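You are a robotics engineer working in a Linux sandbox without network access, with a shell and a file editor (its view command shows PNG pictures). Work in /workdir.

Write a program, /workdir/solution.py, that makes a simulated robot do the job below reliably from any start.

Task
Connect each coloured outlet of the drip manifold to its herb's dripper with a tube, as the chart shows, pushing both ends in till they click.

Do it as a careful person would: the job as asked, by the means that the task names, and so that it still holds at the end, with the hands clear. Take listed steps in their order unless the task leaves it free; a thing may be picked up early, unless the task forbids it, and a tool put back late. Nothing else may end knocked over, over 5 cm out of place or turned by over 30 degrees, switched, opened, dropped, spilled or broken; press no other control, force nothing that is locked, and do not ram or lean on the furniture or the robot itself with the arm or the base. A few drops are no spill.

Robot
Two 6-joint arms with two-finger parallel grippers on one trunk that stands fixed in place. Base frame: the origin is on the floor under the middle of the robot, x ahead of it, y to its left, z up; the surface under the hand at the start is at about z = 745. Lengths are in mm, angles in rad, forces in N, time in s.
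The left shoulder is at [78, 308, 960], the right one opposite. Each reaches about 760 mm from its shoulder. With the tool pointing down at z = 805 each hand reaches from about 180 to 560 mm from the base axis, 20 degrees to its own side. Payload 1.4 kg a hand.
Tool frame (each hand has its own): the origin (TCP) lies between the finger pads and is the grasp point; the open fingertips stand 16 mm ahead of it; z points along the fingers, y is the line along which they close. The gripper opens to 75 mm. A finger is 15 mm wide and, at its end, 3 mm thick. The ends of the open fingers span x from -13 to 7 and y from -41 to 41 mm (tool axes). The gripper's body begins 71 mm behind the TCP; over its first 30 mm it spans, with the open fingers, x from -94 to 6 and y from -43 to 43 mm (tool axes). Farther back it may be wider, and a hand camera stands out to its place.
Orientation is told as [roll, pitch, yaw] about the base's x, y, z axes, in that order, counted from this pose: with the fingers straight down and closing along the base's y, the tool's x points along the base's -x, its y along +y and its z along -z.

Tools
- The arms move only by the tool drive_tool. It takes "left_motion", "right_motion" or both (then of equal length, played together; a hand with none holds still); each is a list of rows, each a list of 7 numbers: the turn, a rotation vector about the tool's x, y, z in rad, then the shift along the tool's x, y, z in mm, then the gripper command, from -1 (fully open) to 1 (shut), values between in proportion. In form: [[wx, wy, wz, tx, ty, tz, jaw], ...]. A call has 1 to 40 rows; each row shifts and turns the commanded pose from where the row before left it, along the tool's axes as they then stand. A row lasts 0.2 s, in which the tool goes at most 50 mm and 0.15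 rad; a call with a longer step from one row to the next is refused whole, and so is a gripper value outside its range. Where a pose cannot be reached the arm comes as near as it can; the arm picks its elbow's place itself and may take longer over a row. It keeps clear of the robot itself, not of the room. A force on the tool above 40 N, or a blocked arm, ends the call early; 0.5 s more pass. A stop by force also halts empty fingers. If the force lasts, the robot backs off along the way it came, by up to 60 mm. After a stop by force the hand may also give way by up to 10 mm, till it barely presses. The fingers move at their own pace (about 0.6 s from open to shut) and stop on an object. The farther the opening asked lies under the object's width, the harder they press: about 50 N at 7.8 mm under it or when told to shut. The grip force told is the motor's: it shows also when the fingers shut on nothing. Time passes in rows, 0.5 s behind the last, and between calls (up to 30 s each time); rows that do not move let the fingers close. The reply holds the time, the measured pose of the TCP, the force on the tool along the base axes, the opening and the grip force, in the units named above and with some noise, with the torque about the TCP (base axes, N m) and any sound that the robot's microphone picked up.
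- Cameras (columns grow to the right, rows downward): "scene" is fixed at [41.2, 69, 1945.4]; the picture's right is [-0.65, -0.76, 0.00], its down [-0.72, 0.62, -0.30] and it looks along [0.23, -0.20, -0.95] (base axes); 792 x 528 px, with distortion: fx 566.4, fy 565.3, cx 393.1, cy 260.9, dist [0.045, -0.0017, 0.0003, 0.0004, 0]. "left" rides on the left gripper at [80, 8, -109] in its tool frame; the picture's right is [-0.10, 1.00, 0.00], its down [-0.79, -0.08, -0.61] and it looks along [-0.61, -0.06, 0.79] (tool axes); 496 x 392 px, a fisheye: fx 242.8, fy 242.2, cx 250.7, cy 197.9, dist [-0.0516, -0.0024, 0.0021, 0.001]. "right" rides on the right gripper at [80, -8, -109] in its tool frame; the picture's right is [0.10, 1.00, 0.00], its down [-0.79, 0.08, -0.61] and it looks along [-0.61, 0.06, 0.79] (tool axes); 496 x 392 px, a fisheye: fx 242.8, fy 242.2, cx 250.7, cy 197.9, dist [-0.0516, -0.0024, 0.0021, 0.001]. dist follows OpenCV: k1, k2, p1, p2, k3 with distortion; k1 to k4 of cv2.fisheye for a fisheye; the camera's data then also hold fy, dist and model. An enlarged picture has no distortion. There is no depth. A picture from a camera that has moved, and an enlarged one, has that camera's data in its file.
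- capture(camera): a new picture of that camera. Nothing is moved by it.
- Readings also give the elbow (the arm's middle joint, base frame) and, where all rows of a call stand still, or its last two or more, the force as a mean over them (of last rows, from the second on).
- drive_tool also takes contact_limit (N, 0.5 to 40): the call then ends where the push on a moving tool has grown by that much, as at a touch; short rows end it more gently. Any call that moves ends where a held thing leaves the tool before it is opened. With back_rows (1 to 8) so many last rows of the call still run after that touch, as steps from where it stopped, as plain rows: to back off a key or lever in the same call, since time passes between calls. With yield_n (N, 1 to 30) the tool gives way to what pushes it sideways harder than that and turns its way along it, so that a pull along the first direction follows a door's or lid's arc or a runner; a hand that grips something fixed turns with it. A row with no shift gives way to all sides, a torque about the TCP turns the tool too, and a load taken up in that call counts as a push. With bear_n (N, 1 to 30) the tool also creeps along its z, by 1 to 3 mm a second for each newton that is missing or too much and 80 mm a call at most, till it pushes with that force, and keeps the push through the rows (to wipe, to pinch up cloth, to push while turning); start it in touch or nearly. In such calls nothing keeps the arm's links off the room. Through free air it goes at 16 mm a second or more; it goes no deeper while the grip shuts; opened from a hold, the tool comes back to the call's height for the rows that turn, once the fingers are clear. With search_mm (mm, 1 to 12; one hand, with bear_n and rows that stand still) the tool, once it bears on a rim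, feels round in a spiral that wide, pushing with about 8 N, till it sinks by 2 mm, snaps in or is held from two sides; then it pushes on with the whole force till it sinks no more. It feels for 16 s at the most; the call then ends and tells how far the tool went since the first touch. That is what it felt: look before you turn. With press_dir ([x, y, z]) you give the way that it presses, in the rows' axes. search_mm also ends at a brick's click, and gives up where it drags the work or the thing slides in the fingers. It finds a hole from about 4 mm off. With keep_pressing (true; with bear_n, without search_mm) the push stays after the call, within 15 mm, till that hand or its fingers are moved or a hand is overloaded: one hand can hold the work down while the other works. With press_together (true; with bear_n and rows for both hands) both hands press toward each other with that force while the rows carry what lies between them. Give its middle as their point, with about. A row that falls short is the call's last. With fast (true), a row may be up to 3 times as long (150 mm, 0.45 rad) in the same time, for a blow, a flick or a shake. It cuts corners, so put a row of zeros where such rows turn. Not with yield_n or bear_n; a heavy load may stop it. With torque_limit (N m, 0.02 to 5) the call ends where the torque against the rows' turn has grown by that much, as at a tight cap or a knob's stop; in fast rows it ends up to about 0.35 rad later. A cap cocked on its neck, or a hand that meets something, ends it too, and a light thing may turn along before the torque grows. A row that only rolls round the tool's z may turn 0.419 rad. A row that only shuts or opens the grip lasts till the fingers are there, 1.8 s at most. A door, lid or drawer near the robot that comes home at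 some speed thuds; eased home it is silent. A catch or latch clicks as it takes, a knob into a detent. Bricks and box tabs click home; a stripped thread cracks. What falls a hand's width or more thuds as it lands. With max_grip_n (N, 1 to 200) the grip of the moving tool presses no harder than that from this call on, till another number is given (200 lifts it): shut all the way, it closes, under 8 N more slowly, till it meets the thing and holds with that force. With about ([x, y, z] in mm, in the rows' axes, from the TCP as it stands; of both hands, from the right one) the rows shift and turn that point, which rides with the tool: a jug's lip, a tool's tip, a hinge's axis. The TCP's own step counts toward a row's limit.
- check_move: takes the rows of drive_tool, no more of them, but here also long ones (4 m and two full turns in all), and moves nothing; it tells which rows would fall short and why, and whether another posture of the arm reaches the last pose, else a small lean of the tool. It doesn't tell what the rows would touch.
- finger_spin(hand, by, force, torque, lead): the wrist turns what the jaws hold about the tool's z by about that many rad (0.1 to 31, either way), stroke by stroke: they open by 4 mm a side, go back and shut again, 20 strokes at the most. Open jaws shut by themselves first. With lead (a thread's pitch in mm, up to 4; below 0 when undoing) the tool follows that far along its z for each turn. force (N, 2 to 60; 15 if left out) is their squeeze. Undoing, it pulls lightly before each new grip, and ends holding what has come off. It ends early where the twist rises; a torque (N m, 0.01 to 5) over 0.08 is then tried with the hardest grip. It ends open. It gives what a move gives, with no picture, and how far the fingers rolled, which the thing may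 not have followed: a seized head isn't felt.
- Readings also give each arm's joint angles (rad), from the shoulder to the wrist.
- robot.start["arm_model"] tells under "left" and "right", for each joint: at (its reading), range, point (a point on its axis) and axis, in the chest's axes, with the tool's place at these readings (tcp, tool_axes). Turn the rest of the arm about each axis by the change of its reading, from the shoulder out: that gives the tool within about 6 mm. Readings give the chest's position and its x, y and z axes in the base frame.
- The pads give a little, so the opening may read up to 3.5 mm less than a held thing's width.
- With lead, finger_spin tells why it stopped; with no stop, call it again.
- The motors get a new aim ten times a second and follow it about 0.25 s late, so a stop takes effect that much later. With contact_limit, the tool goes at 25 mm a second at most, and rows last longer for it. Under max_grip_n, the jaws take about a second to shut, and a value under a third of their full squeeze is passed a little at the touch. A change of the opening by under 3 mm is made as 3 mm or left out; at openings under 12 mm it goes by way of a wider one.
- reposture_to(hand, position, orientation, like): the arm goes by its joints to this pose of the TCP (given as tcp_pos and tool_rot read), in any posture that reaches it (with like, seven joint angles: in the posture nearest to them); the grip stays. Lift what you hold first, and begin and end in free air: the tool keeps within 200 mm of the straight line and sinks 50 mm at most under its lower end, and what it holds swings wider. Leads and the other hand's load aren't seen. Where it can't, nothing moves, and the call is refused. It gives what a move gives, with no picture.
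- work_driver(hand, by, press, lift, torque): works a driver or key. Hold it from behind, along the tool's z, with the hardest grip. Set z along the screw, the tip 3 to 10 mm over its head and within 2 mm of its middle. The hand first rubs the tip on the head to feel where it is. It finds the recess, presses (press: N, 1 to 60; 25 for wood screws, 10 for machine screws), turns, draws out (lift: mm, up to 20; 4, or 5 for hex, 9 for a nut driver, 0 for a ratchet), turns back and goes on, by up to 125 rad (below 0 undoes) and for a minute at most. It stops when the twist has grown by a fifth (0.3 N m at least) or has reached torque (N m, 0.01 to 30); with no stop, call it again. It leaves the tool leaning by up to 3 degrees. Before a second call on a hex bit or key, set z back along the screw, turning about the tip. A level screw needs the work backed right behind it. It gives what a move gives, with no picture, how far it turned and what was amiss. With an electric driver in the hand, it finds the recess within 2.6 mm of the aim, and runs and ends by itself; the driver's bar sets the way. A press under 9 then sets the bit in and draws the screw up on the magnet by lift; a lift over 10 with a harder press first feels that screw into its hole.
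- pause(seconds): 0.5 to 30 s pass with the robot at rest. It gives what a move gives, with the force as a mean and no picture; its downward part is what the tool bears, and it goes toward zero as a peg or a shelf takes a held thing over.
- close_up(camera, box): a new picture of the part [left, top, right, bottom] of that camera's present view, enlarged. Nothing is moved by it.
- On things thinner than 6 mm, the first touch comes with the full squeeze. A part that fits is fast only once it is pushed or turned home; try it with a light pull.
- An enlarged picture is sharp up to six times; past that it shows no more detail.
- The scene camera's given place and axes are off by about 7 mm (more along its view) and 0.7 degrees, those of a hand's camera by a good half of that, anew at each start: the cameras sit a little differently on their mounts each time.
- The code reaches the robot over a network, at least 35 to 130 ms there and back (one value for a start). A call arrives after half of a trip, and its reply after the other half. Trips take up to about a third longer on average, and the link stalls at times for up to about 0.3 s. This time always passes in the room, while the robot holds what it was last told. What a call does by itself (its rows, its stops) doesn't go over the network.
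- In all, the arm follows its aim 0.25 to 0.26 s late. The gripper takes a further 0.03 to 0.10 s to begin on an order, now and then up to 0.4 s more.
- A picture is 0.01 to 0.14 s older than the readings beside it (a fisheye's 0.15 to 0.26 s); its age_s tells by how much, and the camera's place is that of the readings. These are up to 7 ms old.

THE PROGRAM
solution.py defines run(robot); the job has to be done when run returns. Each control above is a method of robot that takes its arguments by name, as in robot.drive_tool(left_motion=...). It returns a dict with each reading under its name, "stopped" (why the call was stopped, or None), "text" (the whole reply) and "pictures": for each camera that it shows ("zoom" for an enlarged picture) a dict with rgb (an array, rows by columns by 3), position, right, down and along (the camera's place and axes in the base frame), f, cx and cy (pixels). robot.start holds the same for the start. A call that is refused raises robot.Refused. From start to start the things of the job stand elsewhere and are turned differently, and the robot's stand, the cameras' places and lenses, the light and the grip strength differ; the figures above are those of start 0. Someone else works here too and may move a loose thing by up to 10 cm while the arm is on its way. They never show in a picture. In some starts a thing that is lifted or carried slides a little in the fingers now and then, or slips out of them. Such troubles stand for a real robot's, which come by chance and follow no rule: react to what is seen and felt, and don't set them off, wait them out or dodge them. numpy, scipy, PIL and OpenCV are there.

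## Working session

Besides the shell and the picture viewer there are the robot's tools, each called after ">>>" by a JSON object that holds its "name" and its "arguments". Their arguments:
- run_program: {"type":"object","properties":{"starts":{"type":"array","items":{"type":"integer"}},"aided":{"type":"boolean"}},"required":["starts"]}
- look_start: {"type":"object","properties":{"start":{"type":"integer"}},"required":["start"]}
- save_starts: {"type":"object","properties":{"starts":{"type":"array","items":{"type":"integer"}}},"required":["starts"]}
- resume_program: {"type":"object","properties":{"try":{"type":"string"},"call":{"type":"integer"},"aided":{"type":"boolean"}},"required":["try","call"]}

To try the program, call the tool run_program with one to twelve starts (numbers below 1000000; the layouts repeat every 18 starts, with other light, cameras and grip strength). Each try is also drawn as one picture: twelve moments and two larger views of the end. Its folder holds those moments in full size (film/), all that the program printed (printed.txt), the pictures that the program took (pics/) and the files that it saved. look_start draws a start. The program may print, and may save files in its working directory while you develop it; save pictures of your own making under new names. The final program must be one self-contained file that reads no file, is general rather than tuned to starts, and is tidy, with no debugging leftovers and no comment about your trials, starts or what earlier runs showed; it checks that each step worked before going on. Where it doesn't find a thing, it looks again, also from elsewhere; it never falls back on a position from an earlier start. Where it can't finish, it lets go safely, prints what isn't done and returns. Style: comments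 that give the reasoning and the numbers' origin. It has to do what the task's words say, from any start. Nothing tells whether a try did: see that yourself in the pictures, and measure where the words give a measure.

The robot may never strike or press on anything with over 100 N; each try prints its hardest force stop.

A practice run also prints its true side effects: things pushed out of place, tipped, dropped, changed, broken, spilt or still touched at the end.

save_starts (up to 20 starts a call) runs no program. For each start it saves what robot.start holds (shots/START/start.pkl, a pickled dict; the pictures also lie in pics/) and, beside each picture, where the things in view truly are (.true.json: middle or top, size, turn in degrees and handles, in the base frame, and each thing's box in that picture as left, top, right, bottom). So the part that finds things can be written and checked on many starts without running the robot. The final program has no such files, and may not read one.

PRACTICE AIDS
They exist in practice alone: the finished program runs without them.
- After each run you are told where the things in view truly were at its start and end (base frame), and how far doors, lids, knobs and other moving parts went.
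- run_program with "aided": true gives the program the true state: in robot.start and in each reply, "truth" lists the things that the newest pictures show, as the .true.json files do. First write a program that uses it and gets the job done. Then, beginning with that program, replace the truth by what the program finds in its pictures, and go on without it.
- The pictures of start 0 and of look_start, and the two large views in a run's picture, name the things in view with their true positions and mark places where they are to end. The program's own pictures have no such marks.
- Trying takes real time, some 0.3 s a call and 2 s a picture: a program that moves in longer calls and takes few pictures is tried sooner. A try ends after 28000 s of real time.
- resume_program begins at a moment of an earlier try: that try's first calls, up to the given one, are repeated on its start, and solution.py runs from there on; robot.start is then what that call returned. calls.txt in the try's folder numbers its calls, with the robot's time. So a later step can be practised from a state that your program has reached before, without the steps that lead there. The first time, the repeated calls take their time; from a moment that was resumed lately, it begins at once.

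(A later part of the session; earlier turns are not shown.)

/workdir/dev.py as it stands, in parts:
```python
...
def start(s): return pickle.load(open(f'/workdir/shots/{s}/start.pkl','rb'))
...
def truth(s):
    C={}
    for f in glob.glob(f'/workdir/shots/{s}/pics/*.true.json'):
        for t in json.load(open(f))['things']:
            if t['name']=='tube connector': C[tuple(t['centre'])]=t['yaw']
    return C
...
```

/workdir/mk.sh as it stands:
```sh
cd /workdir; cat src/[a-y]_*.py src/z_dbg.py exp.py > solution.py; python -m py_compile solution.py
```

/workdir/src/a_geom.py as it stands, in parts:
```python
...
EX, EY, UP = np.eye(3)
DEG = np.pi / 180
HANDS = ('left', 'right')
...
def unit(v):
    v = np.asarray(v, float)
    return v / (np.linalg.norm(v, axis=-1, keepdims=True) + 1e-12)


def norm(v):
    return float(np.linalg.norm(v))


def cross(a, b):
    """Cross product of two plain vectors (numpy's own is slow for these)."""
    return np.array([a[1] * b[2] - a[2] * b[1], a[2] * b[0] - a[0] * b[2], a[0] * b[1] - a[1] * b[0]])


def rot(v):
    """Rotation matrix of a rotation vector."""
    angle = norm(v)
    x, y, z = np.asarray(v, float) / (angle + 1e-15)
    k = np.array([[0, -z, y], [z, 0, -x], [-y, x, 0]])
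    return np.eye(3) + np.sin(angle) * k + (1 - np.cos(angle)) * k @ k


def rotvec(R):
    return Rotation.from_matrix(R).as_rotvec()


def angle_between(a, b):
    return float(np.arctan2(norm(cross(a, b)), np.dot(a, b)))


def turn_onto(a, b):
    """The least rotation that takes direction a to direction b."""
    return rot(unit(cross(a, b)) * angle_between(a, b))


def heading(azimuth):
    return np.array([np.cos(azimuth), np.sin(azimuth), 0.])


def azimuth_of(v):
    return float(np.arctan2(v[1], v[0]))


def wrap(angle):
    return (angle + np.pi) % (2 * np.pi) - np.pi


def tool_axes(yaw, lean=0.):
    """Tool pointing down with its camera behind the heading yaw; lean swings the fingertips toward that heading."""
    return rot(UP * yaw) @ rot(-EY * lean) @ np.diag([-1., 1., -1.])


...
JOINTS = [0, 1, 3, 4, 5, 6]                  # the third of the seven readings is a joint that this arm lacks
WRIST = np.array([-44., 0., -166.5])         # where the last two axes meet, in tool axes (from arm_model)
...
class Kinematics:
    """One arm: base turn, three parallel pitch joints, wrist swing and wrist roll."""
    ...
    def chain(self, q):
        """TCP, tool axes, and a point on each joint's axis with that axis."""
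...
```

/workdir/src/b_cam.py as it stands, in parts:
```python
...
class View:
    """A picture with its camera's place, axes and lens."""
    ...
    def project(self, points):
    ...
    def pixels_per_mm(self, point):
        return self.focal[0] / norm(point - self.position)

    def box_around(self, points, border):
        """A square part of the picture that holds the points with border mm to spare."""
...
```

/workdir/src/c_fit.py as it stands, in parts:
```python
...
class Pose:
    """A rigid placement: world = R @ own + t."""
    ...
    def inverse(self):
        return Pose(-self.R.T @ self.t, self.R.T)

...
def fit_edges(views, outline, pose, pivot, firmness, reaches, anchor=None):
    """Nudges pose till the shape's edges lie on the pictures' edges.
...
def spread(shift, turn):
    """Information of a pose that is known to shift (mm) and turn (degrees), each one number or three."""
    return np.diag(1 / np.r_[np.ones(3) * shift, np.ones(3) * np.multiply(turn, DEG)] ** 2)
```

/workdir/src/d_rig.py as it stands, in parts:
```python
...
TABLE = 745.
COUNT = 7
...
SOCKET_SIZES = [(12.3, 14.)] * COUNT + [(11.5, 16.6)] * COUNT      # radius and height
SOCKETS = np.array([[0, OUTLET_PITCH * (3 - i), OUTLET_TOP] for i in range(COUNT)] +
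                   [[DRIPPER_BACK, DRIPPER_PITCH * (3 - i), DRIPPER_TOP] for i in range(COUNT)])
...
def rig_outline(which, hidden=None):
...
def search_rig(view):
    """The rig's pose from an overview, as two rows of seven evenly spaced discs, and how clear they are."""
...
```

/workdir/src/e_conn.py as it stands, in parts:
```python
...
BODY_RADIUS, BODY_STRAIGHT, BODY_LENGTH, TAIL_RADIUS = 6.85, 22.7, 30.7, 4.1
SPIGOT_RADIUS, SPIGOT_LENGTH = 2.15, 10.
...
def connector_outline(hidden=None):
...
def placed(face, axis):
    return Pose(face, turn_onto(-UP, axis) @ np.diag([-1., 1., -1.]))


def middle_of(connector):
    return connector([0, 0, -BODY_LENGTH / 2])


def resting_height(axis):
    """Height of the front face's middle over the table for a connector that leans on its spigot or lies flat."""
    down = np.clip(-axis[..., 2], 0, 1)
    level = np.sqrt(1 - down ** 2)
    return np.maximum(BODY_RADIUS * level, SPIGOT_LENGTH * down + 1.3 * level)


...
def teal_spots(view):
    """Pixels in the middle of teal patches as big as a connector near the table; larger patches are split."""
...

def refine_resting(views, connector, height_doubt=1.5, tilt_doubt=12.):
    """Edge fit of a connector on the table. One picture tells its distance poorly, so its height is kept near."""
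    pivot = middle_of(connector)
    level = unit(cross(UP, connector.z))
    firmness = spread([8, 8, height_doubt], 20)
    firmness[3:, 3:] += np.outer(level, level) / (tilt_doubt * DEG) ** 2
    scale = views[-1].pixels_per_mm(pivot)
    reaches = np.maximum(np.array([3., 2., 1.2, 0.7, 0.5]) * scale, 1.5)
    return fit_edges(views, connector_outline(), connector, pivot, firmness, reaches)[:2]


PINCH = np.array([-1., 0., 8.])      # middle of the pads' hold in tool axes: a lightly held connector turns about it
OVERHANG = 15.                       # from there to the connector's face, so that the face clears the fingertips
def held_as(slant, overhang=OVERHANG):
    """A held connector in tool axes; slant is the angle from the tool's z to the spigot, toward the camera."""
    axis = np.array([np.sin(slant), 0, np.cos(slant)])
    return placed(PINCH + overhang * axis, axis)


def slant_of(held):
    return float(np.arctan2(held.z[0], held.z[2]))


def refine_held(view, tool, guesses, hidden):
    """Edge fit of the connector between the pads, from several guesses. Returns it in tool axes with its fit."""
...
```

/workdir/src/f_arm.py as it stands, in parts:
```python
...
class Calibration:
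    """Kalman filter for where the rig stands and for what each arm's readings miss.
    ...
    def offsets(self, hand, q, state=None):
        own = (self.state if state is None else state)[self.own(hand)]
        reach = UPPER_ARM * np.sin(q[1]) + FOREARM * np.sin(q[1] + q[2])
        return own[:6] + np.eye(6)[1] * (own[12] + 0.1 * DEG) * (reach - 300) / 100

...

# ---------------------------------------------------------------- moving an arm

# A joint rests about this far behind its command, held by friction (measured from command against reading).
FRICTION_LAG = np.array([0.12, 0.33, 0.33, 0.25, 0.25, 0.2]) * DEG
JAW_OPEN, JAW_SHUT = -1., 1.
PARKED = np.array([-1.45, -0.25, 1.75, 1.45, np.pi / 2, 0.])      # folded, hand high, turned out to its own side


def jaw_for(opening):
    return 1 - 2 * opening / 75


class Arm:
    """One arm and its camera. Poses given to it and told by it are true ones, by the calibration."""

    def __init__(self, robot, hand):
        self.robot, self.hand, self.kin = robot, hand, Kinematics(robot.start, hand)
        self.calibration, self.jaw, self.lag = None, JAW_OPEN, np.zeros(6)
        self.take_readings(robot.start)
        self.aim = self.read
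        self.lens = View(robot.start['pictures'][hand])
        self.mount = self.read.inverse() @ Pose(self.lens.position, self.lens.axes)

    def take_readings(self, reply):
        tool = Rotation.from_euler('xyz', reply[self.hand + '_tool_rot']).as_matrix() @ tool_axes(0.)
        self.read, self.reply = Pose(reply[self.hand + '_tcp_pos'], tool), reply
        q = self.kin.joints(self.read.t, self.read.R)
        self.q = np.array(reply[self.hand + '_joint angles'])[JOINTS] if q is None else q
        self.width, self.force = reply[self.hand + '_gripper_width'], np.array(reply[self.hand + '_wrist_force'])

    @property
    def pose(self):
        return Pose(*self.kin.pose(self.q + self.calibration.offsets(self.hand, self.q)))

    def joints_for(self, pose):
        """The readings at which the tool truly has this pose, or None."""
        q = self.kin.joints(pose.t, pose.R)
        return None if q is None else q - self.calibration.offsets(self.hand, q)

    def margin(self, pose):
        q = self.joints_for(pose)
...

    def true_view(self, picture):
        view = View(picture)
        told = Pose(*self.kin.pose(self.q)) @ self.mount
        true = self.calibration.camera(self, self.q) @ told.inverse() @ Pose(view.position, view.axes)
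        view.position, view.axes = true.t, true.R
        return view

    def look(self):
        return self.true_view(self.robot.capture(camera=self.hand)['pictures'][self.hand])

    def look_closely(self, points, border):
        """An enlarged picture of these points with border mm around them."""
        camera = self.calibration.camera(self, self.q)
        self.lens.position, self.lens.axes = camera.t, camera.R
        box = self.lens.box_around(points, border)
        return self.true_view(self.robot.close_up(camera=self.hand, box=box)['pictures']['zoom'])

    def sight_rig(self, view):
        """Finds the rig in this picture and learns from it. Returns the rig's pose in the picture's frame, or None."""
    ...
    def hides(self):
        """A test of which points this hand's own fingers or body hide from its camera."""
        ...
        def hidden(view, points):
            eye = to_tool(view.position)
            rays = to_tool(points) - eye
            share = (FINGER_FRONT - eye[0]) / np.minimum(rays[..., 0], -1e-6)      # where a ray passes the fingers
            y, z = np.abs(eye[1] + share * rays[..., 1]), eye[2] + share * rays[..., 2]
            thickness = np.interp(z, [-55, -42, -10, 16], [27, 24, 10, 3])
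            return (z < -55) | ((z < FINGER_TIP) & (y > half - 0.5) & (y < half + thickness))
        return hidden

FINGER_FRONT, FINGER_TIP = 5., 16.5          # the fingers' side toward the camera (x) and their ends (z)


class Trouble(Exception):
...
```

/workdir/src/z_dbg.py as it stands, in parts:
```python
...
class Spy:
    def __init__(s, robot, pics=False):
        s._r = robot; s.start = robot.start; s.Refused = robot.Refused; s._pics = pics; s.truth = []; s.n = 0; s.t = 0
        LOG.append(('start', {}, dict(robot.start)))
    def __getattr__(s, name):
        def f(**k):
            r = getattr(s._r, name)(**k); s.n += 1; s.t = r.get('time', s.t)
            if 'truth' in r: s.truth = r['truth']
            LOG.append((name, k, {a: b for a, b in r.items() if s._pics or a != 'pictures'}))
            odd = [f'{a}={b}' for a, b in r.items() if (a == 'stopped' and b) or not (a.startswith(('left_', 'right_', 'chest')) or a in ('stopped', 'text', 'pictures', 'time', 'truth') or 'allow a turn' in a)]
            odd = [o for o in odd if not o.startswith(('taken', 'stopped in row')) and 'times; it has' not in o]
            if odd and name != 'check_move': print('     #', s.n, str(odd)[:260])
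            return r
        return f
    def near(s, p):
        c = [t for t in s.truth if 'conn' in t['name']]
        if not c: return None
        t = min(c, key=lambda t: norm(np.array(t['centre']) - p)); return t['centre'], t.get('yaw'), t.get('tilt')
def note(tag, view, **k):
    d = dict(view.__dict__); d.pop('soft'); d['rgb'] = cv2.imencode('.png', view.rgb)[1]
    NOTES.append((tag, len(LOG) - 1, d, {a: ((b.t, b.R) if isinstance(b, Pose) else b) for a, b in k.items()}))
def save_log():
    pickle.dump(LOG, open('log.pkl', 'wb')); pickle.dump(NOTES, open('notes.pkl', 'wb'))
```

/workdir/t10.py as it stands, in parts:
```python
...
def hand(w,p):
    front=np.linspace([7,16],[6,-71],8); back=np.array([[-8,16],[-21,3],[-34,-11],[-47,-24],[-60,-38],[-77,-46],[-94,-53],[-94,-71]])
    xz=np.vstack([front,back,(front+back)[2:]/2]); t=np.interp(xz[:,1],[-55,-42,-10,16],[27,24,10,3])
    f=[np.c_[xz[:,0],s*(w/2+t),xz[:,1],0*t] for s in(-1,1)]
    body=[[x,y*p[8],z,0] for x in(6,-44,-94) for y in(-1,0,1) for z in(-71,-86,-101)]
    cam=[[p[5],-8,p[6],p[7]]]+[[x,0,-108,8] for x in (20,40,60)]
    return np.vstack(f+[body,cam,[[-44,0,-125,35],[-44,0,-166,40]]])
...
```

```bash
cd /workdir; python - <<'E'
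s=open('src/f_arm.py').read()
a=s.index("# ---------------------------------------------------------------- moving an arm"); b=s.index("    def true_view(self, picture):")
new='''# ---------------------------------------------------------------- moving an arm

# Both measured from command against reading: how far friction holds a joint behind its command, and the torque
# (N mm) that a joint gives for each radian by which the command leads it.
FRICTION_LAG = np.array([0.1, 0.25, 0.22, 0.18, 0.2, 0.14]) * DEG
STIFFNESS = np.array([80., 80., 80., 12., 10., 10.]) * 1000
JAW_OPEN, JAW_SHUT = -1., 1.
PARKED = np.array([-1.45, -0.25, 1.75, 1.45, np.pi / 2, 0.])      # folded, hand high, turned out to its own side
FINGER_FRONT, FINGER_TIP = 5., 16.5          # the fingers' side toward the camera (x) and their ends (z)


class Trouble(Exception):
    """A step did not work; the caller decides whether to try again."""


def jaw_for(opening):
    return 1 - 2 * opening / 75


def finger_thickness(z):
    return np.interp(z, [-55, -42, -10, 16], [27, 24, 10, 3])


class Arm:
    """One arm and its camera. Poses given to it and told by it are true ones, by the calibration."""

    def __init__(self, robot, hand):
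        self.robot, self.hand, self.kin = robot, hand, Kinematics(robot.start, hand)
        self.calibration, self.jaw, self.droop, self.adrift = None, JAW_OPEN, np.zeros(6), False
        self.take_readings(robot.start)
        self.aim = self.read
        self.lens = View(robot.start['pictures'][hand])
        self.mount = self.read.inverse() @ Pose(self.lens.position, self.lens.axes)

    def take_readings(self, reply):
        tool = Rotation.from_euler('xyz', reply[self.hand + '_tool_rot']).as_matrix() @ tool_axes(0.)
        self.read = Pose(reply[self.hand + '_tcp_pos'], tool)
        q = self.kin.joints(self.read.t, self.read.R)
        self.q = np.array(reply[self.hand + '_joint angles'])[JOINTS] if q is None else q
        self.width, self.force = reply[self.hand + '_gripper_width'], np.array(reply[self.hand + '_wrist_force'])
        self.heard = str(reply.get('heard', ''))

    @property
    def pose(self):
        return Pose(*self.kin.pose(self.q + self.calibration.offsets(self.hand, self.q)))

    def joints_for(self, pose):
        """The readings at which the tool truly has this pose, or None."""
        q = self.kin.joints(pose.t, pose.R)
        return None if q is None else q - self.calibration.offsets(self.hand, q)

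    def margin(self, pose):
        q = self.joints_for(pose)
        return -1. if q is None else self.kin.margin(q)

    def bracing(self, q, force, at):
        """How far each joint's command has to lead so that the point at (tool axes) pushes with this force.

        The wrist is several times softer than the shoulder, so a command that merely lies deeper would push askew.
        """
        tcp, R, points, axes = self.kin.chain(q)
        return (axes * np.cross(tcp + R @ at - points, force)).sum(1) / STIFFNESS

    def give(self, direction, at):
        """How many mm the point at gives way for each newton in this direction."""
        return float(self.bracing(self.q, direction, at) ** 2 @ STIFFNESS)

    def rows(self, path):
        steps = [a.inverse() @ b for a, b in zip([self.aim] + path, path)]
        return [[float(x) for x in (*rotvec(s.R), *s.t, self.jaw)] for s in steps]

    def drive(self, path, **options):
        """Runs through these commanded poses, or raises Trouble if the arm is stopped or falls short."""
        for first in range(0, len(path), 40):
            part = path[first:first + 40]
            reply = self.robot.drive_tool(**{self.hand + '_motion': self.rows(part)}, **options)
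            self.take_readings(reply)
            if reply['stopped'] or 'out of reach' in reply['text']:      # the robot goes on from where the tool is
                self.aim, self.droop = self.read, np.zeros(6)
                raise Trouble(reply['stopped'] or 'the arm fell short')
            self.aim = part[-1]

    def path_through(self, stations, speed):
        """Commanded poses, at most speed mm apart, with the joints turning evenly from one station to the next."""
        first, path = self.kin.joints(self.aim.t, self.aim.R), []
        first = self.q if first is None else first
        for last in stations:
            at = lambda s: Pose(*self.kin.pose(first + s * (last - first)))
            probe = [at(s) for s in np.linspace(0, 1, 9)]
            steps = [a.inverse() @ b for a, b in zip(probe, probe[1:])]
            count = int(8.4 * max(max(norm(s.t) / speed, norm(rotvec(s.R)) / 0.14) for s in steps)) + 1
            path += [at(s) for s in np.arange(1, count + 1) / count]
            first = last
        return path + path[-1:]      # the last row lets the arm come to rest

    def move(self, *poses, speed=45., force=None, at=None, free=True):
        """Goes through these poses to the last, where it pushes with force, if that is given.

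        Each joint is led by its friction lag. After a move through free air, what it still missed corrects the droop;
        only in part, since every move also has a random error of about 0.8 mm.
        """
        targets = [self.joints_for(pose) for pose in poses]
        if any(q is None or self.kin.margin(q) < 0 for q in targets):
            raise Trouble('a pose is out of reach')
        way = targets[-1] - ([self.q] + targets)[-2]
        lead = np.sign(way) * FRICTION_LAG * (np.abs(way) > 0.06 * DEG)
        if force is not None:
            lead = lead + self.bracing(targets[-1], force, at)
        stations = [np.clip(q + self.droop + lead * (q is targets[-1]), self.kin.low + 0.005, self.kin.high - 0.005)
                    for q in targets]
        self.drive(self.path_through(stations, speed))
        if free and force is None:
            self.droop = np.clip(self.droop + 0.4 * (targets[-1] - self.q), -1.5 * DEG, 1.5 * DEG)

    def settle(self, pose, within, speed=20.):
        for _ in range(3):
            self.move(pose, speed=speed)
            if norm(self.pose.t - pose.t) < within:
                break

    def grip(self, jaw, **options):
        self.jaw = jaw
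        self.drive([self.aim], **options)

'''
s=s[:a]+new+s[b:]
s=s.replace("            thickness = np.interp(z, [-55, -42, -10, 16], [27, 24, 10, 3])\n","").replace("(y < half + thickness)","(y < half + finger_thickness(z))")
s=s[:s.rindex("\n\nFINGER_FRONT, FINGER_TIP = 5.")]
open('src/f_arm.py','w').write(s)
E
cat > src/g_room.py <<'E'


# ---------------------------------------------------------------- what the hand has to keep clear of

def hand_shape(opening):
    """Balls (centre in tool axes, radius) that outline the hand; its outline was measured in pictures."""
    front = np.linspace([7, 16], [6, -71], 8)
    back = np.array([[-8, 16], [-21, 3], [-34, -11], [-47, -24], [-60, -38], [-77, -46], [-94, -53], [-94, -71]])
    x, z = np.vstack([front, back, (front + back)[2:] / 2]).T
    fingers = [np.c_[x, side * (opening / 2 + finger_thickness(z)), z, 0 * z] for side in (-1, 1)]
    body = [[x, y, z, 0] for x in (6, -44, -94) for y in (-35, 0, 35) for z in (-71, -101)]
    camera = [[20, 0, -108, 8], [40, 0, -108, 8], [60, 0, -110, 8], [86, 0, -122, 20]]
    wrist = [[-44, 0, -125, 35], [*WRIST, 40]]
    balls = np.vstack(fingers + [body, camera, wrist])
    return balls[:, :3], balls[:, 3]


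def outside(*excess):
    """Distance to a box or cylinder from how far a point exceeds it in each of its directions; negative inside."""
    excess = np.array(np.broadcast_arrays(*excess))
    return np.linalg.norm(np.maximum(excess, 0), axis=0) + np.minimum(excess.max(0), 0)


def between(value, low, high):
    return np.maximum(low - value, value - high)


def body_distance(points):
    """Distance to the robot's base plate and the arms' columns, sized by where check_move stops the hand."""
    x, y, z = points.T
    plate = outside(x - 161, np.abs(y) - 441, between(z, 811, 857))
    columns = outside(np.hypot(x - 60, np.abs(y) - 300) - 52, between(z, 830, 985))
    return np.minimum(plate, columns)


def rig_distance(points, filled):
    """Distance of points in the rig's frame to manifold, sockets, plugged connectors, planter and plants."""
    x, y, z = points.T
    pipe = outside(np.hypot(x, z - 24) - np.where(np.abs(y) > 193, 17.5, 14.5), between(y, -232, 262))
    feet = outside(np.abs(x) - 31, between(np.abs(y), 193, 215), z - 8)
    planter = outside(between(x, 76, 228), np.abs(y) - 269, z - 71)
    plants = outside(between(x, 170, 225), np.abs(y) - 255, z - 140)
    apart = np.hypot(x - SOCKETS[:, :1], y - SOCKETS[:, 1:2])
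    sockets = outside(apart - 12.3, z - SOCKETS[:, 2:])
    plugs = outside(apart - BODY_RADIUS, z - SOCKETS[:, 2:] - BODY_LENGTH)[sorted(filled)]
    return np.min([pipe, feet, planter, plants, *sockets, *plugs], 0)


def arch(first, second):
    """Points along a tube that is plugged into both sockets, in the rig's frame: it leaves both straight up."""
    a, b = SOCKETS[[first, second]] + UP * BODY_LENGTH
    s = np.linspace(0, 1, 20)[:, None]
    rise = UP * (225 - 0.55 * norm(b - a))      # makes the curve as long as a tube
    return (1 - s) ** 3 * a + 3 * s * (1 - s) * ((1 - s) * (a + rise) + s * (b + rise)) + s ** 3 * b


def tightness(value, least, ample):
    """A cost: nothing from ample on, 1 at least, and prohibitive below that."""
    return np.inf if value < least else (max(ample - value, 0) / (ample - least)) ** 2


class Room:
    """What stands on the table, and what it costs an arm to take a pose among it."""

    def __init__(self, calibration):
        self.calibration, self.filled, self.joined = calibration, set(), []

    def posture_cost(self, arm, q, opening):
        """Nearness of these joint readings to the joints' limits and the robot's own body."""
        cost = tightness(arm.kin.margin(q), 0.02, 0.2) if q is not None else np.inf
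        if cost < np.inf:
            centres, radii = hand_shape(opening)
            tcp, R, joints, _ = arm.kin.chain(q)
            clear = body_distance(np.vstack([centres @ R.T + tcp, joints[3]])) - np.r_[radii, 40]
            cost += tightness(clear.min(), 1, 16)
        return cost

    def cost(self, arm, pose, opening):
        cost = self.posture_cost(arm, arm.joints_for(pose), opening)
        if cost < np.inf:
            centres, radii = hand_shape(opening)
            points = (self.calibration.rig().inverse() @ pose)(centres)
            cost += tightness((rig_distance(points, self.filled) - radii).min(), 0, 12)
            cost += tightness((points[:, 2] - radii)[centres[:, 2] < -20].min(), 6, 24)
            for pair in self.joined:      # a tube may be pushed aside, but it is better left alone
                apart = np.linalg.norm(arch(*pair)[:, None] - points, axis=2) - radii
                cost += 0.1 * np.clip(1 - apart.min(1) / 20, 0, 1).sum()
        return cost
E
cat > src/h_plan.py <<'E'


# ---------------------------------------------------------------- choosing grasps and yaws

TIP = np.array([0., 0., SPIGOT_LENGTH])
PUSH_SLANT = 20 * DEG       # the push then points nearly at the wrist, and the camera stays high
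MOST_PUSH = 36.             # covers the 25 N that the tightest fit takes, with joint friction; the arm stops at 40 N
HELD_WIDTH = 13.
# A tube that is plugged in at one end arches over and comes down about this far away, its free connector leaning
# so far from the vertical (outlet, dripper).
SPAN, LANDING_TILT = (238., 222.), (45 * DEG, 35 * DEG)


def tilt_of(connector):
    return angle_between(connector.z, -UP)


def grasp_pose(connector, roll, slant, opening):
    """The tool pose that takes the connector with this slant, the hand rolled about the connector's axis."""
    R = rot(connector.z * roll) @ tool_axes(azimuth_of(-connector.z), slant - tilt_of(connector))
    pose = Pose(connector([0, 0, -OVERHANG]) - R @ PINCH, R)
    lowest = pose(hand_shape(opening)[0])[:, 2].min()
    return Pose(pose.t + UP * max(0., TABLE - lowest), R)


def best_grasp(room, arm, connector, rolls=np.arange(-60, 61, 15) * DEG):
    """The least cost at which this arm can take the connector, and the roll, slant and opening for it."""
    best, tilt = (np.inf, None), tilt_of(connector)
    slants = [s for s in np.arange(20, 93, 8) * DEG if -30 * DEG < s - tilt < 35 * DEG]
    for roll, slant, opening in itertools.product(rolls, slants, (34., 23.)):
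        # A roll lifts one finger off a connector that lies flat; more slant has to be pivoted away later.
        cost = (roll * np.sin(tilt) ** 3 / (22 * DEG)) ** 2 + (roll / (80 * DEG)) ** 2 \
            + abs(slant - 28 * DEG) / (50 * DEG) + 0.3 * (opening < 30)
        if cost < best[0]:
            pose = grasp_pose(connector, roll, slant, opening)
            lifted_by = pose(PINCH)[2] - connector([0, 0, -OVERHANG])[2]
            cost += tightness(-lifted_by, -6, -3.5) + room.cost(arm, pose, opening)
            if cost < best[0]:
                cost += 0.3 * room.posture_cost(arm, arm.joints_for(Pose(pose.t + UP * 45, pose.R)), opening)
            if cost < best[0]:
                best = cost, (roll, slant, opening)
    return best


def plug_pose(top, yaw, held, height=-SPIGOT_LENGTH):
    """The tool pose that holds the connector upright with its tip this high over a socket's top."""
    R = tool_axes(yaw, slant_of(held))
    R = turn_onto(R @ held.z, -UP) @ R
    return Pose(top + UP * height - R @ held(TIP), R)


def pivot_lean(slant):
    """The hand's lean for pivoting: the spigot starts at most 40 degrees off the vertical, or it would jam."""
    return float(np.clip(slant - 40 * DEG, PUSH_SLANT - 5 * DEG, 45 * DEG))


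def plug_cost(room, arm, socket, yaw, slant, pivot_from=None):
    """The cost of pushing a connector home at this yaw and slant, and of first pivoting it there from another."""
    top, held = room.calibration.rig()(SOCKETS[socket]), held_as(slant)
    pose = plug_pose(top, yaw, held, -4.)      # any deeper, and the fingertips would count as near the socket itself
    cost = room.cost(arm, Pose(pose.t + UP * 4, pose.R), 26.)
    if cost < np.inf:
        q = arm.joints_for(pose)
        cost += 0.5 * room.posture_cost(arm, q + arm.bracing(q, -UP * MOST_PUSH, held(TIP)), HELD_WIDTH)
    if cost < np.inf and pivot_from is not None:
        R = tool_axes(yaw, pivot_lean(pivot_from))
        cost += 0.5 * room.cost(arm, Pose(top + 16 * heading(yaw) + 30 * UP - R @ PINCH, R), HELD_WIDTH)
    return cost


def best_plugging(room, arm, socket, slant, tube_toward, leeway):
    """The least cost of plugging a connector held at this slant, with the yaw and the slant to do it at.

    The tube leaves the hand on the palm's side, so the yaw should lie within about leeway of where the tube goes.
    """
    best = (np.inf, None, None)
    ways = [(slant, None, max(0., slant - 30 * DEG) / (15 * DEG))] * (slant < 50 * DEG) \
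        + [(PUSH_SLANT, slant, 0.7)] * (slant > PUSH_SLANT + 7 * DEG)
    for turn, (pushed_at, pivot_from, extra) in itertools.product(np.linspace(-2, 2, 17), ways):
        cost, yaw = extra + 0.6 * turn ** 2, tube_toward + turn * leeway
        if cost < best[0]:
            cost += plug_cost(room, arm, socket, yaw, pushed_at, pivot_from)
        if cost < best[0]:
            best = cost, yaw, pushed_at
    return best


def landing(room, socket, azimuth):
    """How the free connector comes to rest when the tube is laid from this socket toward the azimuth."""
    tilt = LANDING_TILT[socket >= COUNT]
    axis = np.sin(tilt) * heading(azimuth) - np.cos(tilt) * UP
    face = room.calibration.rig()(SOCKETS[socket]) + SPAN[socket >= COUNT] * heading(azimuth)
    return placed([face[0], face[1], TABLE + resting_height(axis)], axis)


def lands_freely(room, connector):
    """On bare table, and not behind its front edge, which lies at least 110 mm before the manifold."""
    points = room.calibration.rig().inverse()(connector([[0, 0, 10], [0, 0, -15], [0, 0, -45]]))
    return points[0, 0] > -95 and rig_distance(points, room.filled).min() > 12


def best_laying(room, arms, pair):
    """For each arm that may start the tube: the least cost, the socket to fill first and where to lay the tube."""
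    rig, best = room.calibration.rig(), {arm: (np.inf, None, None) for arm in arms}
    for first, second in (pair, pair[::-1]):
        back = azimuth_of(rig.R @ (SOCKETS[first] - SOCKETS[second]))
        finish = {arm: best_plugging(room, arm, second, 30 * DEG, back, 80 * DEG)[0] for arm in arms}
        azimuths = np.arange(-180, 180, 5) * DEG
        retake = np.full(len(azimuths), 5.)
        for i, azimuth in enumerate(azimuths):
            free_end = landing(room, first, azimuth)
            if lands_freely(room, free_end):
                for arm in [arm for arm in arms if finish[arm] < np.inf]:
                    cost = best_grasp(room, arm, free_end, np.arange(-60, 61, 30) * DEG)[0]
                    retake[i] = min(retake[i], cost + 0.5 * finish[arm])
        # The tube comes down some degrees off where it is aimed, so the neighbouring azimuths count too.
        likely = sum(share * np.roll(retake, k - 2) for k, share in enumerate((0.1, 0.25, 0.3, 0.25, 0.1)))
        for i, arm in itertools.product(np.flatnonzero(retake < 5), arms):
            if likely[i] < best[arm][0]:
                cost = likely[i] + best_plugging(room, arm, first, 70 * DEG, azimuths[i], 20 * DEG)[0]
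                if cost < best[arm][0]:
                    best[arm] = cost, first, azimuths[i]
    return best
E
cat > t13.py <<'E'
exec(open('/workdir/dev.py').read())
class R: pass
RIG=[(284,-194),(284,-154),(338,-2),(328,-200),(328,-196),(268,-190),(379,48),(280,-248),(328,2),(282,-128),(326,0),(242,-104),(330,4),(329,98),(230,-172),(334,-10),(282,-142),(274,-154)]
M=[1,0,4,2,3,6,5]
for s in map(int,sys.argv[1:]):
    r=R(); r.start=start(s); arms=[Arm(r,h) for h in HANDS]; cal=Calibration(Pose([*RIG[s],745])); room=Room(cal); t=time.time()
    for a in arms: a.calibration=cal
    print(s,RIG[s])
    for o in (4,3,2,0,6,1,5):
        b=best_laying(room,arms,(o,7+M[o]))
        print('   ',o,M[o],' | '.join(f'{a.hand[0]} {c:.1f} {"" if f is None else ("O" if f<7 else "D")} {0 if z is None else z/DEG:.0f}' for a,(c,f,z) in b.items()))
        room.filled|={o,7+M[o]}; room.joined.append((o,7+M[o]))
    for c,y in truth(s).items():
        if c[0]<450: k=placed(np.array(c)+[-10,0,0],-EX); print('   pick',c[:2],[round(best_grasp(room,a,k)[0],1) for a in arms],end='')
    print(round(time.time()-t))
E
python t13.py 6 14 & python t13.py 7 13 2 > /tmp/o; wait; cat /tmp/o
```

```text
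6 (379, 48)
    4 3 l 1.5 O -100 | r 2.2 O 105
    3 2 l 2.1 D -140 | r 2.8 O 105
    2 4 l 2.3 O -105 | r 3.1 D 140
    0 1 l 1.1 O 85 | r inf  0
    6 5 l 1.1 O -80 | r 1.2 O -80
    1 0 l 0.9 D 95 | r 1.9 O 85
    5 6 l 1.2 O -85 | r 1.2 D -85
   pick (318.0, 360.0) [np.float64(0.8), inf]   pick (396.0, -226.0) [inf, inf]   pick (305.0, 415.0) [np.float64(0.8), inf]   pick (402.0, -322.0) [inf, np.float64(0.8)]   pick (365.0, 424.0) [np.float64(0.8), inf]16
14 (230, -172)
    4 3 l 2.4 O -90 | r 3.3 O -85
    3 2 l 4.6 D 5 | r 4.2 D 110
    2 4 l 4.3 O -80 | r 5.3 D 105
    0 1 l inf  0 | r inf  0
    6 5 l inf  0 | r 1.9 D -110
    1 0 l 2.9 D 35 | r 1.7 D 120
    5 6 l inf  0 | r 1.2 D -125
   pick (236.0, 166.0) [np.float64(0.8), np.float64(1.9)]   pick (290.0, -462.0) [inf, np.float64(3.2)]   pick (247.0, 229.0) [np.float64(0.8), np.float64(3.0)]   pick (184.0, -608.0) [inf, np.float64(0.8)]   pick (179.0, 240.0) [np.float64(0.8), np.float64(2.6)]14
7 (280, -248)
    4 3 l inf  0 | r 1.5 O -100
    3 2 l inf  0 | r 2.2 D 140
    2 4 l 2.5 O -105 | r 2.4 D -110
    0 1 l 2.6 O -105 | r 1.0 D 135
    6 5 l inf  0 | r 1.0 D -120
    1 0 l 1.5 D 30 | r 0.9 D 140
    5 6 l inf  0 | r 1.0 D -130
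   pick (302.0, 54.0) [np.float64(2.3), np.float64(2.3)]   pick (322.0, -543.0) [inf, np.float64(2.6)]   pick (217.0, 118.0) [np.float64(0.8), np.float64(0.8)]   pick (215.0, -599.0) [inf, np.float64(0.8)]   pick (301.0, 137.0) [np.float64(0.8), np.float64(1.3)]15
13 (329, 98)
    4 3 l 1.5 O -100 | r 2.2 O 105
    3 2 l 2.2 D -140 | r 2.8 O 105
    2 4 l 1.3 D -140 | r 2.3 D 140
    0 1 l 1.1 D 100 | r inf  0
    6 5 l 1.0 O -80 | r 1.4 O -70
    1 0 l 0.8 D 105 | r inf  0
    5 6 l 1.2 O -85 | r 1.3 D -75
   pick (274.0, 366.0) [np.float64(2.2), inf]   pick (344.0, -223.0) [inf, np.float64(0.9)]   pick (318.0, 471.0) [np.float64(0.8), inf]   pick (322.0, -269.0) [inf, np.float64(0.8)]   pick (384.0, 508.0) [np.float64(1.0), inf]   pick (292.0, -342.0) [inf, np.float64(0.8)]16
2 (338, -2)
    4 3 l 1.4 O -95 | r 2.0 D 140
    3 2 l 1.8 D -140 | r 2.8 O 105
    2 4 l 2.3 O -105 | r 2.1 D 140
    0 1 l 1.2 O 80 | r 1.1 O 85
    6 5 l 1.2 O -80 | r 1.2 O -80
    1 0 l 1.1 D 90 | r 1.2 O 85
    5 6 l 1.3 O -85 | r 1.0 D -90
   pick (347.0, 324.0) [np.float64(0.8), inf]   pick (348.0, -294.0) [inf, np.float64(2.7)]   pick (262.0, 300.0) [np.float64(1.2), inf]   pick (272.0, -272.0) [inf, np.float64(1.4)]   pick (273.0, 392.0) [np.float64(0.8), inf]17
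```

```bash
cd /workdir; cat > src/i_steps.py <<'E'


# ---------------------------------------------------------------- the steps of the job

CLEAR_HEIGHT = TABLE + 250      # over the arches of plugged tubes
SWING_HEIGHT = TABLE + 340      # a tube held by one end then hangs clear of the table and the plants


def raised(pose, by):
    return Pose(pose.t + UP * by, pose.R)


class Steps:
    """Travelling, looking, taking and plugging."""

    def __init__(self, robot):
        self.robot, self.arms = robot, [Arm(robot, hand) for hand in HANDS]
        self.room, self.working = None, None

    @property
    def rig(self):
        return self.room.calibration.rig()

    # ------------------------------------------------------------ travelling

    def above(self, arm, pose, height):
        """The pose lifted to about this height, its fingers tipped outward as far as the arm needs for that."""
        q = arm.joints_for(pose)
        if q is None:
            raise Trouble('a pose is out of reach')
        across, least = arm.kin.chain(q)[3][1], min(arm.kin.margin(q) - 0.01, 0.06)
        for lower, tip in itertools.product((0, 30, 60, 90), np.arange(0, 66, 6) * DEG):
            high = Pose([*pose.t[:2], max(height - lower, pose.t[2])], rot(-across * tip) @ pose.R)
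            if arm.margin(high) > least and self.room.posture_cost(arm, arm.joints_for(high), 30.) < 1.5:
                return high
        return pose

    def travel(self, arm, goal, height=CLEAR_HEIGHT):
        """Up, over and down to the goal. The other arm is parked first."""
        if self.working not in (None, arm):
            self.park(self.working)
        self.working = arm
        near = norm((goal.t - arm.pose.t)[:2]) < 60 and norm(rotvec(goal.R.T @ arm.pose.R)) < 0.8
        arm.move(*([] if near else [self.above(arm, arm.pose, height), self.above(arm, goal, height)]), goal)

    def park(self, arm):
        arm.move(self.above(arm, arm.pose, CLEAR_HEIGHT), Pose(*arm.kin.pose(PARKED)))
        self.working = None

    def viewpoint(self, arm, target, distance, yaw):
        """A pose near this yaw from which the camera sees the target beside the fingers, or None."""
        best = (np.inf, None)
        for turn, lean in itertools.product(np.arange(-100, 101, 20) * DEG, np.arange(-20, 41, 10) * DEG):
            cost = (turn / (60 * DEG)) ** 2 + ((lean + 10 * DEG) / (35 * DEG)) ** 2
            if cost < best[0]:
                R = tool_axes(yaw + turn, lean)
                pose = Pose(target - R @ (arm.mount.t + distance * unit([-0.2, 0, 1])), R)
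                best = min(best, (cost + self.room.cost(arm, pose, 50.), pose), key=lambda option: option[0])
        return best[1]

    # ------------------------------------------------------------ taking a connector

    def connectors_in(self, view, tilts):
        """The connectors that rest on the table in this picture; those that are plugged in are left out."""
        plugs = [self.rig(SOCKETS[i] + UP * BODY_LENGTH / 2) for i in self.room.filled]
        spots = [spot for spot in teal_spots(view)
                 if all(norm(view.project(p) - spot) > 10 * view.pixels_per_mm(p) for p in plugs)]
        found = []
        for connector, merit in sorted((connector_at(view, spot, tilts) for spot in spots), key=lambda f: -f[1]):
            if merit > 0.45 and all(norm(middle_of(connector) - middle_of(other)) > 11 for other in found):
                found.append(connector)
        return found

    def see_resting(self, arm, connector, views):
        views.append(arm.look_closely(connector([[0, 0, 10], [0, 0, -BODY_LENGTH]]), 16))
        connector, quality = refine_resting(views[-2:], connector)
        note('rest', views[-1], conn=connector, tool=arm.pose, w=arm.width); print(f'  rest q {quality:.2f} tilt {tilt_of(connector) / DEG:.0f} az {azimuth_of(connector.z) / DEG:.0f}', self.rig.inverse()(connector([0, 0, -10])), self.robot.near(connector.t))  #dbg
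        if quality < 0.45:
            raise Trouble('the connector is not where it was seen')
        return connector

    def see_held(self, arm, guesses, also=()):
        """The connector in the hand, in tool axes, and the picture that shows it."""
        points = (arm.pose @ guesses[0])([TIP, [0, 0, -BODY_LENGTH]])
        view = arm.look_closely(np.vstack([points, *also]), 9)
        held, quality = refine_held(view, arm.pose, guesses, arm.hides())
        c = arm.pose @ held; print(f'  held slant {slant_of(held) / DEG:.1f} lat {held.z[1] / DEG:.1f} face', held.t, f'q {quality:.2f} tilt {tilt_of(c) / DEG:.1f} w {arm.width}', self.robot.near(c.t))  #dbg
        if not also: note('held', view, conn=c, tool=arm.pose, w=arm.width)  #dbg
        if arm.width < 9 or quality < 0.4:
            raise Trouble('the connector is not in the hand')
        return held, view

    def take(self, arm, connector):
        """Picks up a connector that was seen a moment ago, and returns how it is held."""
        views = []
        for height in (60., 25.):
            grasp = best_grasp(self.room, arm, connector)[1]
            if grasp is None:
                raise Trouble('the connector cannot be reached')
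            print('  grasp', np.array(grasp[:2]) / DEG, grasp[2])  #dbg
            arm.jaw = jaw_for(grasp[2])
            self.travel(arm, self.above(arm, grasp_pose(connector, *grasp), connector.t[2] + height))
            connector = self.see_resting(arm, connector, views)
        pose = grasp_pose(connector, *grasp)
        arm.settle(raised(pose, 14), 1.5)
        arm.move(raised(pose, -1), speed=8, free=False)
        print('  down', arm.pose.t - pose.t); note('down', arm.look_closely(connector.t, 35), conn=connector, tool=arm.pose, w=arm.width)  #dbg
        arm.grip(JAW_SHUT, max_grip_n=200)
        expected = arm.pose.inverse() @ connector
        arm.move(self.above(arm, pose, pose.t[2] + 35), speed=15)
        slant = grasp[1]
        return self.see_held(arm, [placed(expected.t * [1, 0, 1], held_as(slant).z), held_as(slant + 8 * DEG), held_as(slant - 8 * DEG)])[0]

    # ------------------------------------------------------------ plugging

    def see_both(self, arm, socket, top, guesses):
        """The held connector and the socket's top from one picture, so that the camera's errors cancel."""
        held, view = self.see_held(arm, guesses, [top, top - UP * 14])
        rig = Pose(self.rig.t + top - self.rig(SOCKETS[socket]), self.rig.R)
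        reaches = np.array([2.5, 1.5, 0.8, 0.5]) * view.pixels_per_mm(top)
        rig, quality, _ = fit_edges([view], rig_outline([socket], arm.hides()), rig, top, spread([1.5, 1.5, 0.7], 0.2), reaches)
        top = rig(SOCKETS[socket]) if quality > 0.3 else top
        note('both', view, conn=arm.pose @ held, rig=rig, tool=arm.pose, w=arm.width); print(f'     socket q {quality:.2f}', top - self.rig(SOCKETS[socket]), 'tip', tool_axes(azimuth_of(-arm.pose.R[:, 0])).T @ ((arm.pose @ held)(TIP) - top) * [-1, 1, -1])  #dbg
        return held, top

    def pivot(self, arm, socket, top, yaw, held):
        """Turns the connector between the pads toward the fingers' line.

        With a light grip, the spigot's tip is held against the socket's side while the hand swings over it.
        """
        ahead, lean = heading(yaw), pivot_lean(slant_of(held))
        R, lever = tool_axes(yaw, lean), norm(held(TIP) - PINCH)
        rest = top + ahead * (SOCKET_SIZES[socket][0] + 1.5) - UP * 5.5
        at_tilt = lambda tilt: Pose(rest + lever * (np.sin(tilt) * ahead + np.cos(tilt) * UP) - R @ PINCH, R)
        first, last = slant_of(held) - lean, max(PUSH_SLANT - lean, -15 * DEG)
        start = Pose(rest + 4 * ahead - R @ held(TIP), R)
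        arm.move(raised(start, 12), speed=15)
        arm.move(start, speed=8)
        arm.grip(JAW_SHUT, max_grip_n=3)
        push = 2.
        for share in (0.5, 1., 1., 1.):
            pose = at_tilt(first + share * (last - first))
            arm.move(pose, speed=6, force=-push * ahead, at=PINCH)
            short = (arm.pose(PINCH) - pose(PINCH)) @ ahead
            print(f'  pivot push {push:.1f} short {short:.1f} dz {(arm.pose(PINCH) - pose(PINCH))[2]:.1f} give {arm.give(ahead, PINCH):.1f}', arm.force, self.robot.grip)  #dbg
            if share == 1 and short < 2:
                break
            push = float(np.clip(push + short / arm.give(ahead, PINCH), 0, 9))
        reached = lean + np.arcsin(np.clip((arm.pose(PINCH) - rest) @ ahead / lever, -1, 1))
        arm.grip(JAW_SHUT, max_grip_n=200)
        arm.move(Pose(arm.pose.t + 3 * ahead, R), Pose(arm.pose.t + 3 * ahead + 14 * UP, R), speed=10, free=False)
        overhang = lever - SPIGOT_LENGTH
        return self.see_both(arm, socket, top, [held_as(reached + d * DEG, overhang) for d in (0, 10, 22, -10)] + [held])

    def enter(self, arm, socket, top, yaw, held):
        """Sets the spigot into the hole with a light push; where it meets the rim instead, it aims anew."""
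        arm.move(plug_pose(top, yaw, held, 7.), speed=15)
        held, top = self.see_both(arm, socket, top, [held])
        for _ in range(6):
            arm.settle(plug_pose(top, yaw, held, 3.), 1.2, speed=10)
            arm.move(plug_pose(top, yaw, held, -3.), speed=4, force=-UP * 5., at=held(TIP))
            held, top = self.see_both(arm, socket, top, [held])
            tip = (arm.pose @ held)(TIP) - top
            if tip[2] < -2 and norm(tip[:2]) < 3:
                return held, top
            arm.move(raised(arm.pose, 5), speed=10, free=False)
        raise Trouble('the spigot does not find the hole')

    def press(self, arm, yaw, held):
        """Pushes straight down, harder step by step, till the click is heard."""
        clicked = False
        for force in (14., 22., 29., MOST_PUSH):
            pose = plug_pose((arm.pose @ held)(TIP), yaw, held, 0.)
            arm.move(pose, speed=10, force=-UP * force, at=held(TIP))
            clicked = 'snap' in arm.heard or 'click' in arm.heard
            print('  press', force, arm.force, self.robot.near(arm.pose.t))  #dbg
            if clicked:
                break
        return clicked

    def plug(self, arm, socket, yaw, slant, held):
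        """From a little above the socket to the click, and then the hand lets go and backs off."""
        view = arm.look()
        r = arm.sight_rig(view)
        note('rig', view, rig=r)  #dbg
        held, top = self.see_both(arm, socket, self.rig(SOCKETS[socket]), [held])
        for _ in range(3):
            if slant_of(held) > slant + 9 * DEG:
                held, top = self.pivot(arm, socket, top, yaw, held)
        held, top = self.enter(arm, socket, top, yaw, held)
        entered = Pose(top, np.eye(3)), arm.pose
        clicked = self.press(arm, yaw, held)
        seated = plug_pose(top, yaw, held)
        arm.move(Pose([*entered[1].t[:2], seated.t[2]], entered[1].R), speed=12, force=-UP * 2., at=held(TIP))
        held, top = self.see_both(arm, socket, top, [held])
        if not clicked:
            raise Trouble('no click')
        self.room.filled.add(socket)
        arm.grip(jaw_for(26))
        arm.move(self.above(arm, arm.pose, arm.pose.t[2] + 60), speed=15)

    def over_socket(self, socket, yaw, slant, held):
        """Where the hand waits before it plugs or pivots."""
        top = self.rig(SOCKETS[socket])
        if slant_of(held) <= slant + 9 * DEG:
            return plug_pose(top, yaw, held, 14.)
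        R = tool_axes(yaw, pivot_lean(slant_of(held)))
        return Pose(top + 18 * heading(yaw) + 14 * UP - R @ held(TIP), R)

    def lay(self, arm, socket, azimuth, held):
        """Carries a loose tube to the socket and lets its hanging end down toward the azimuth."""
        _, yaw, slant = best_plugging(self.room, arm, socket, slant_of(held), azimuth, 20 * DEG)
        if yaw is None:
            raise Trouble('the socket cannot be reached')
        goal = self.over_socket(socket, yaw, slant, held)
        options = [Pose(goal.t + out * heading(azimuth) + 55 * UP, tool_axes(yaw + share * wrap(azimuth - yaw), 20 * DEG))
                   for out in (90, 60, 30) for share in (1., 0.66, 0.33, 0.)]
        outside_pose = next((pose for pose in options if self.room.cost(arm, pose, HELD_WIDTH) < 3), raised(goal, 30))
        print(f'  lay az {azimuth / DEG:.0f} yaw {yaw / DEG:.0f} lay yaw {azimuth_of(-outside_pose.R[:, 0]) / DEG:.0f}')  #dbg
        high = self.above(arm, outside_pose, SWING_HEIGHT)
        arm.move(self.above(arm, arm.pose, SWING_HEIGHT), high, speed=30)
        self.robot.film()  #dbg
        arm.move(outside_pose, raised(goal, 15), goal, speed=20)
        self.robot.film()  #dbg
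        return yaw, slant

    def bring(self, arm, first, socket, held):
        """Carries the free end of a plugged tube over to its other socket, within the tube's length."""
        anchor = self.rig(SOCKETS[first])
        back = azimuth_of(anchor - self.rig(SOCKETS[socket]))
        _, yaw, slant = best_plugging(self.room, arm, socket, slant_of(held), back, 80 * DEG)
        if yaw is None:
            raise Trouble('the socket cannot be reached')
        goal, start = self.over_socket(socket, yaw, slant, held), arm.pose
        print(f'  bring yaw {yaw / DEG:.0f} slant {slant / DEG:.0f}')  #dbg
        height = anchor[2] + 135
        stations = []
        for pose in (start, goal):
            out = (pose.t - anchor) * [1, 1, 0]
            nearer = Pose(pose.t - unit(out) * max(0., norm(out) - 165), pose.R)
            stations.append(self.above(arm, nearer if arm.margin(nearer) > 0.02 else pose, height))
        arm.move(*stations, goal, speed=25)
        self.robot.film()  #dbg
        return yaw, slant
E
python - <<'E'
s=open('/workdir/src/e_conn.py').read()
a=s.index("def refine_resting"); b=s.index("PINCH = ")
s=s[:a]+'''def refine_resting(views, connector):
    """Edge fit of a connector that rests on something. A picture tells its distance poorly, so the height of its
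    resting point is kept near: the tip's if it leans on that, else the middle's."""
    leaning = connector.z[2] < -0.3
    pivot = connector([0, 0, SPIGOT_LENGTH]) if leaning else middle_of(connector)
    level = unit(cross(UP, connector.z))
    firmness = spread([8, 8, 1.5], 20)
    firmness[3:, 3:] += np.outer(level, level) / ((15 if leaning else 3) * DEG) ** 2
    scale = views[-1].pixels_per_mm(pivot)
    reaches = np.maximum(np.array([4., 3., 2., 1.2, 0.7, 0.5]) * scale, 1.5)
    return fit_edges(views, connector_outline(), connector, pivot, firmness, reaches)[:2]


'''+s[b:]
open('/workdir/src/e_conn.py','w').write(s)
s=open('/workdir/src/z_dbg.py').read()
s=s.replace("            if 'truth' in r: s.truth = r['truth']\n","            if 'truth' in r: s.truth = r['truth']\n            if 'left_gripper_force' in r: s.grip = (r['left_gripper_force'], r['right_gripper_force'])\n")
s=s.replace("    def near(s, p):","""    def film(s):
        if s.box: note('scene', View(s.close_up(camera='scene', box=s.box)['pictures']['zoom']))
    def near(s, p):""").replace("s.n = 0; s.t = 0","s.n = 0; s.t = 0; s.box = None; s.grip = None")
open('/workdir/src/z_dbg.py','w').write(s)
E
cat > exp.py <<'E'
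M=[1,0,4,2,3,6,5]
def run(robot):
    robot=Spy(robot)
    try:
        J=Steps(robot)
        for a in J.arms: a.drive(a.path_through([PARKED],45))
        scene=View(robot.capture(camera='scene')['pictures']['scene']); rig,score=search_rig(scene); print('rig',rig.t,score)
        cal=Calibration(rig); J.room=room=Room(cal); robot.box=scene.box_around(rig([50,0,80]),400)
        for a in J.arms: a.calibration=cal
        loose=[]
        def look_zone(a,s):
            J.travel(a,J.viewpoint(a,J.rig([-10,s*335,0]),270,0)); v=a.look(); r=a.sight_rig(v); note('zone',v,rig=r)
            return [c for c in J.connectors_in(v,[90*DEG]) if c.z[0]<-0.3 and J.rig.inverse()(c.t)[1]*s>230]
        for a in J.arms:
            s=1 if a.hand=='left' else -1
            for y,x,z,yaw,lean in ((110,60,205,0,5),(170,20,130,-100,10),(-60,70,175,50,30),(150,0,120,0,-25),(100,20,140,80,20)):
                for back in np.arange(0,400,25):
                    P=Pose(cal.rig()([x,s*(y+back),z]),tool_axes(s*yaw*DEG,lean*DEG))
                    if room.cost(a,P,75)<0.5: break
                else: continue
                J.travel(a,P,TABLE+200); v=a.look(); r=a.sight_rig(v)
            loose+=look_zone(a,s)
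        print('rig',cal.state[:3],[J.rig.inverse()(c.t)[:2] for c in loose])
        for o,force_first in ((4,None),(3,None),(2,None)):
            pair=(o,7+M[o]); B=best_laying(room,J.arms,pair)
            opts=[(B[a][0]+best_grasp(room,a,c)[0]+abs(J.rig.inverse()(c.t)[1])/200,a,i) for a in J.arms for i,c in enumerate(loose)]
            cost,a,i=min(opts,key=lambda x:x[0]); _,first,az=B[a]; second=sum(pair)-first; c=loose.pop(i)
            print('TUBE',o,a.hand,first,round(az/DEG),round(cost,1),robot.n)
            held=J.take(a,c); yaw,slant=J.lay(a,first,az,held); J.plug(a,first,yaw,slant,held); robot.film()
            e=landing(room,first,az); back=azimuth_of(J.rig.R@(SOCKETS[first]-SOCKETS[second]))
            a=min(J.arms,key=lambda a:best_grasp(room,a,e)[0]+best_plugging(room,a,second,30*DEG,back,80*DEG)[0]); print(' E2',a.hand,robot.n)
            J.travel(a,J.viewpoint(a,e.t,250,az+np.pi)); v=a.look(); r=a.sight_rig(v)
            c=min(J.connectors_in(v,np.arange(20,91,10)*DEG),key=lambda c:norm(c.t-e.t)+60*angle_between(c.z,e.z)); note('e2',v,conn=c,rig=r)
            d=c.t-J.rig(SOCKETS[first]); print('  landed',round(norm(d[:2])),round(azimuth_of(d)/DEG),round(tilt_of(c)/DEG),round(azimuth_of(c.z)/DEG))
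            held=J.take(a,c); yaw,slant=J.bring(a,first,second,held); J.plug(a,second,yaw,slant,held); room.joined.append(pair); robot.film()
    finally: save_log()
E
sh mk.sh
```

```text
(no output)
```

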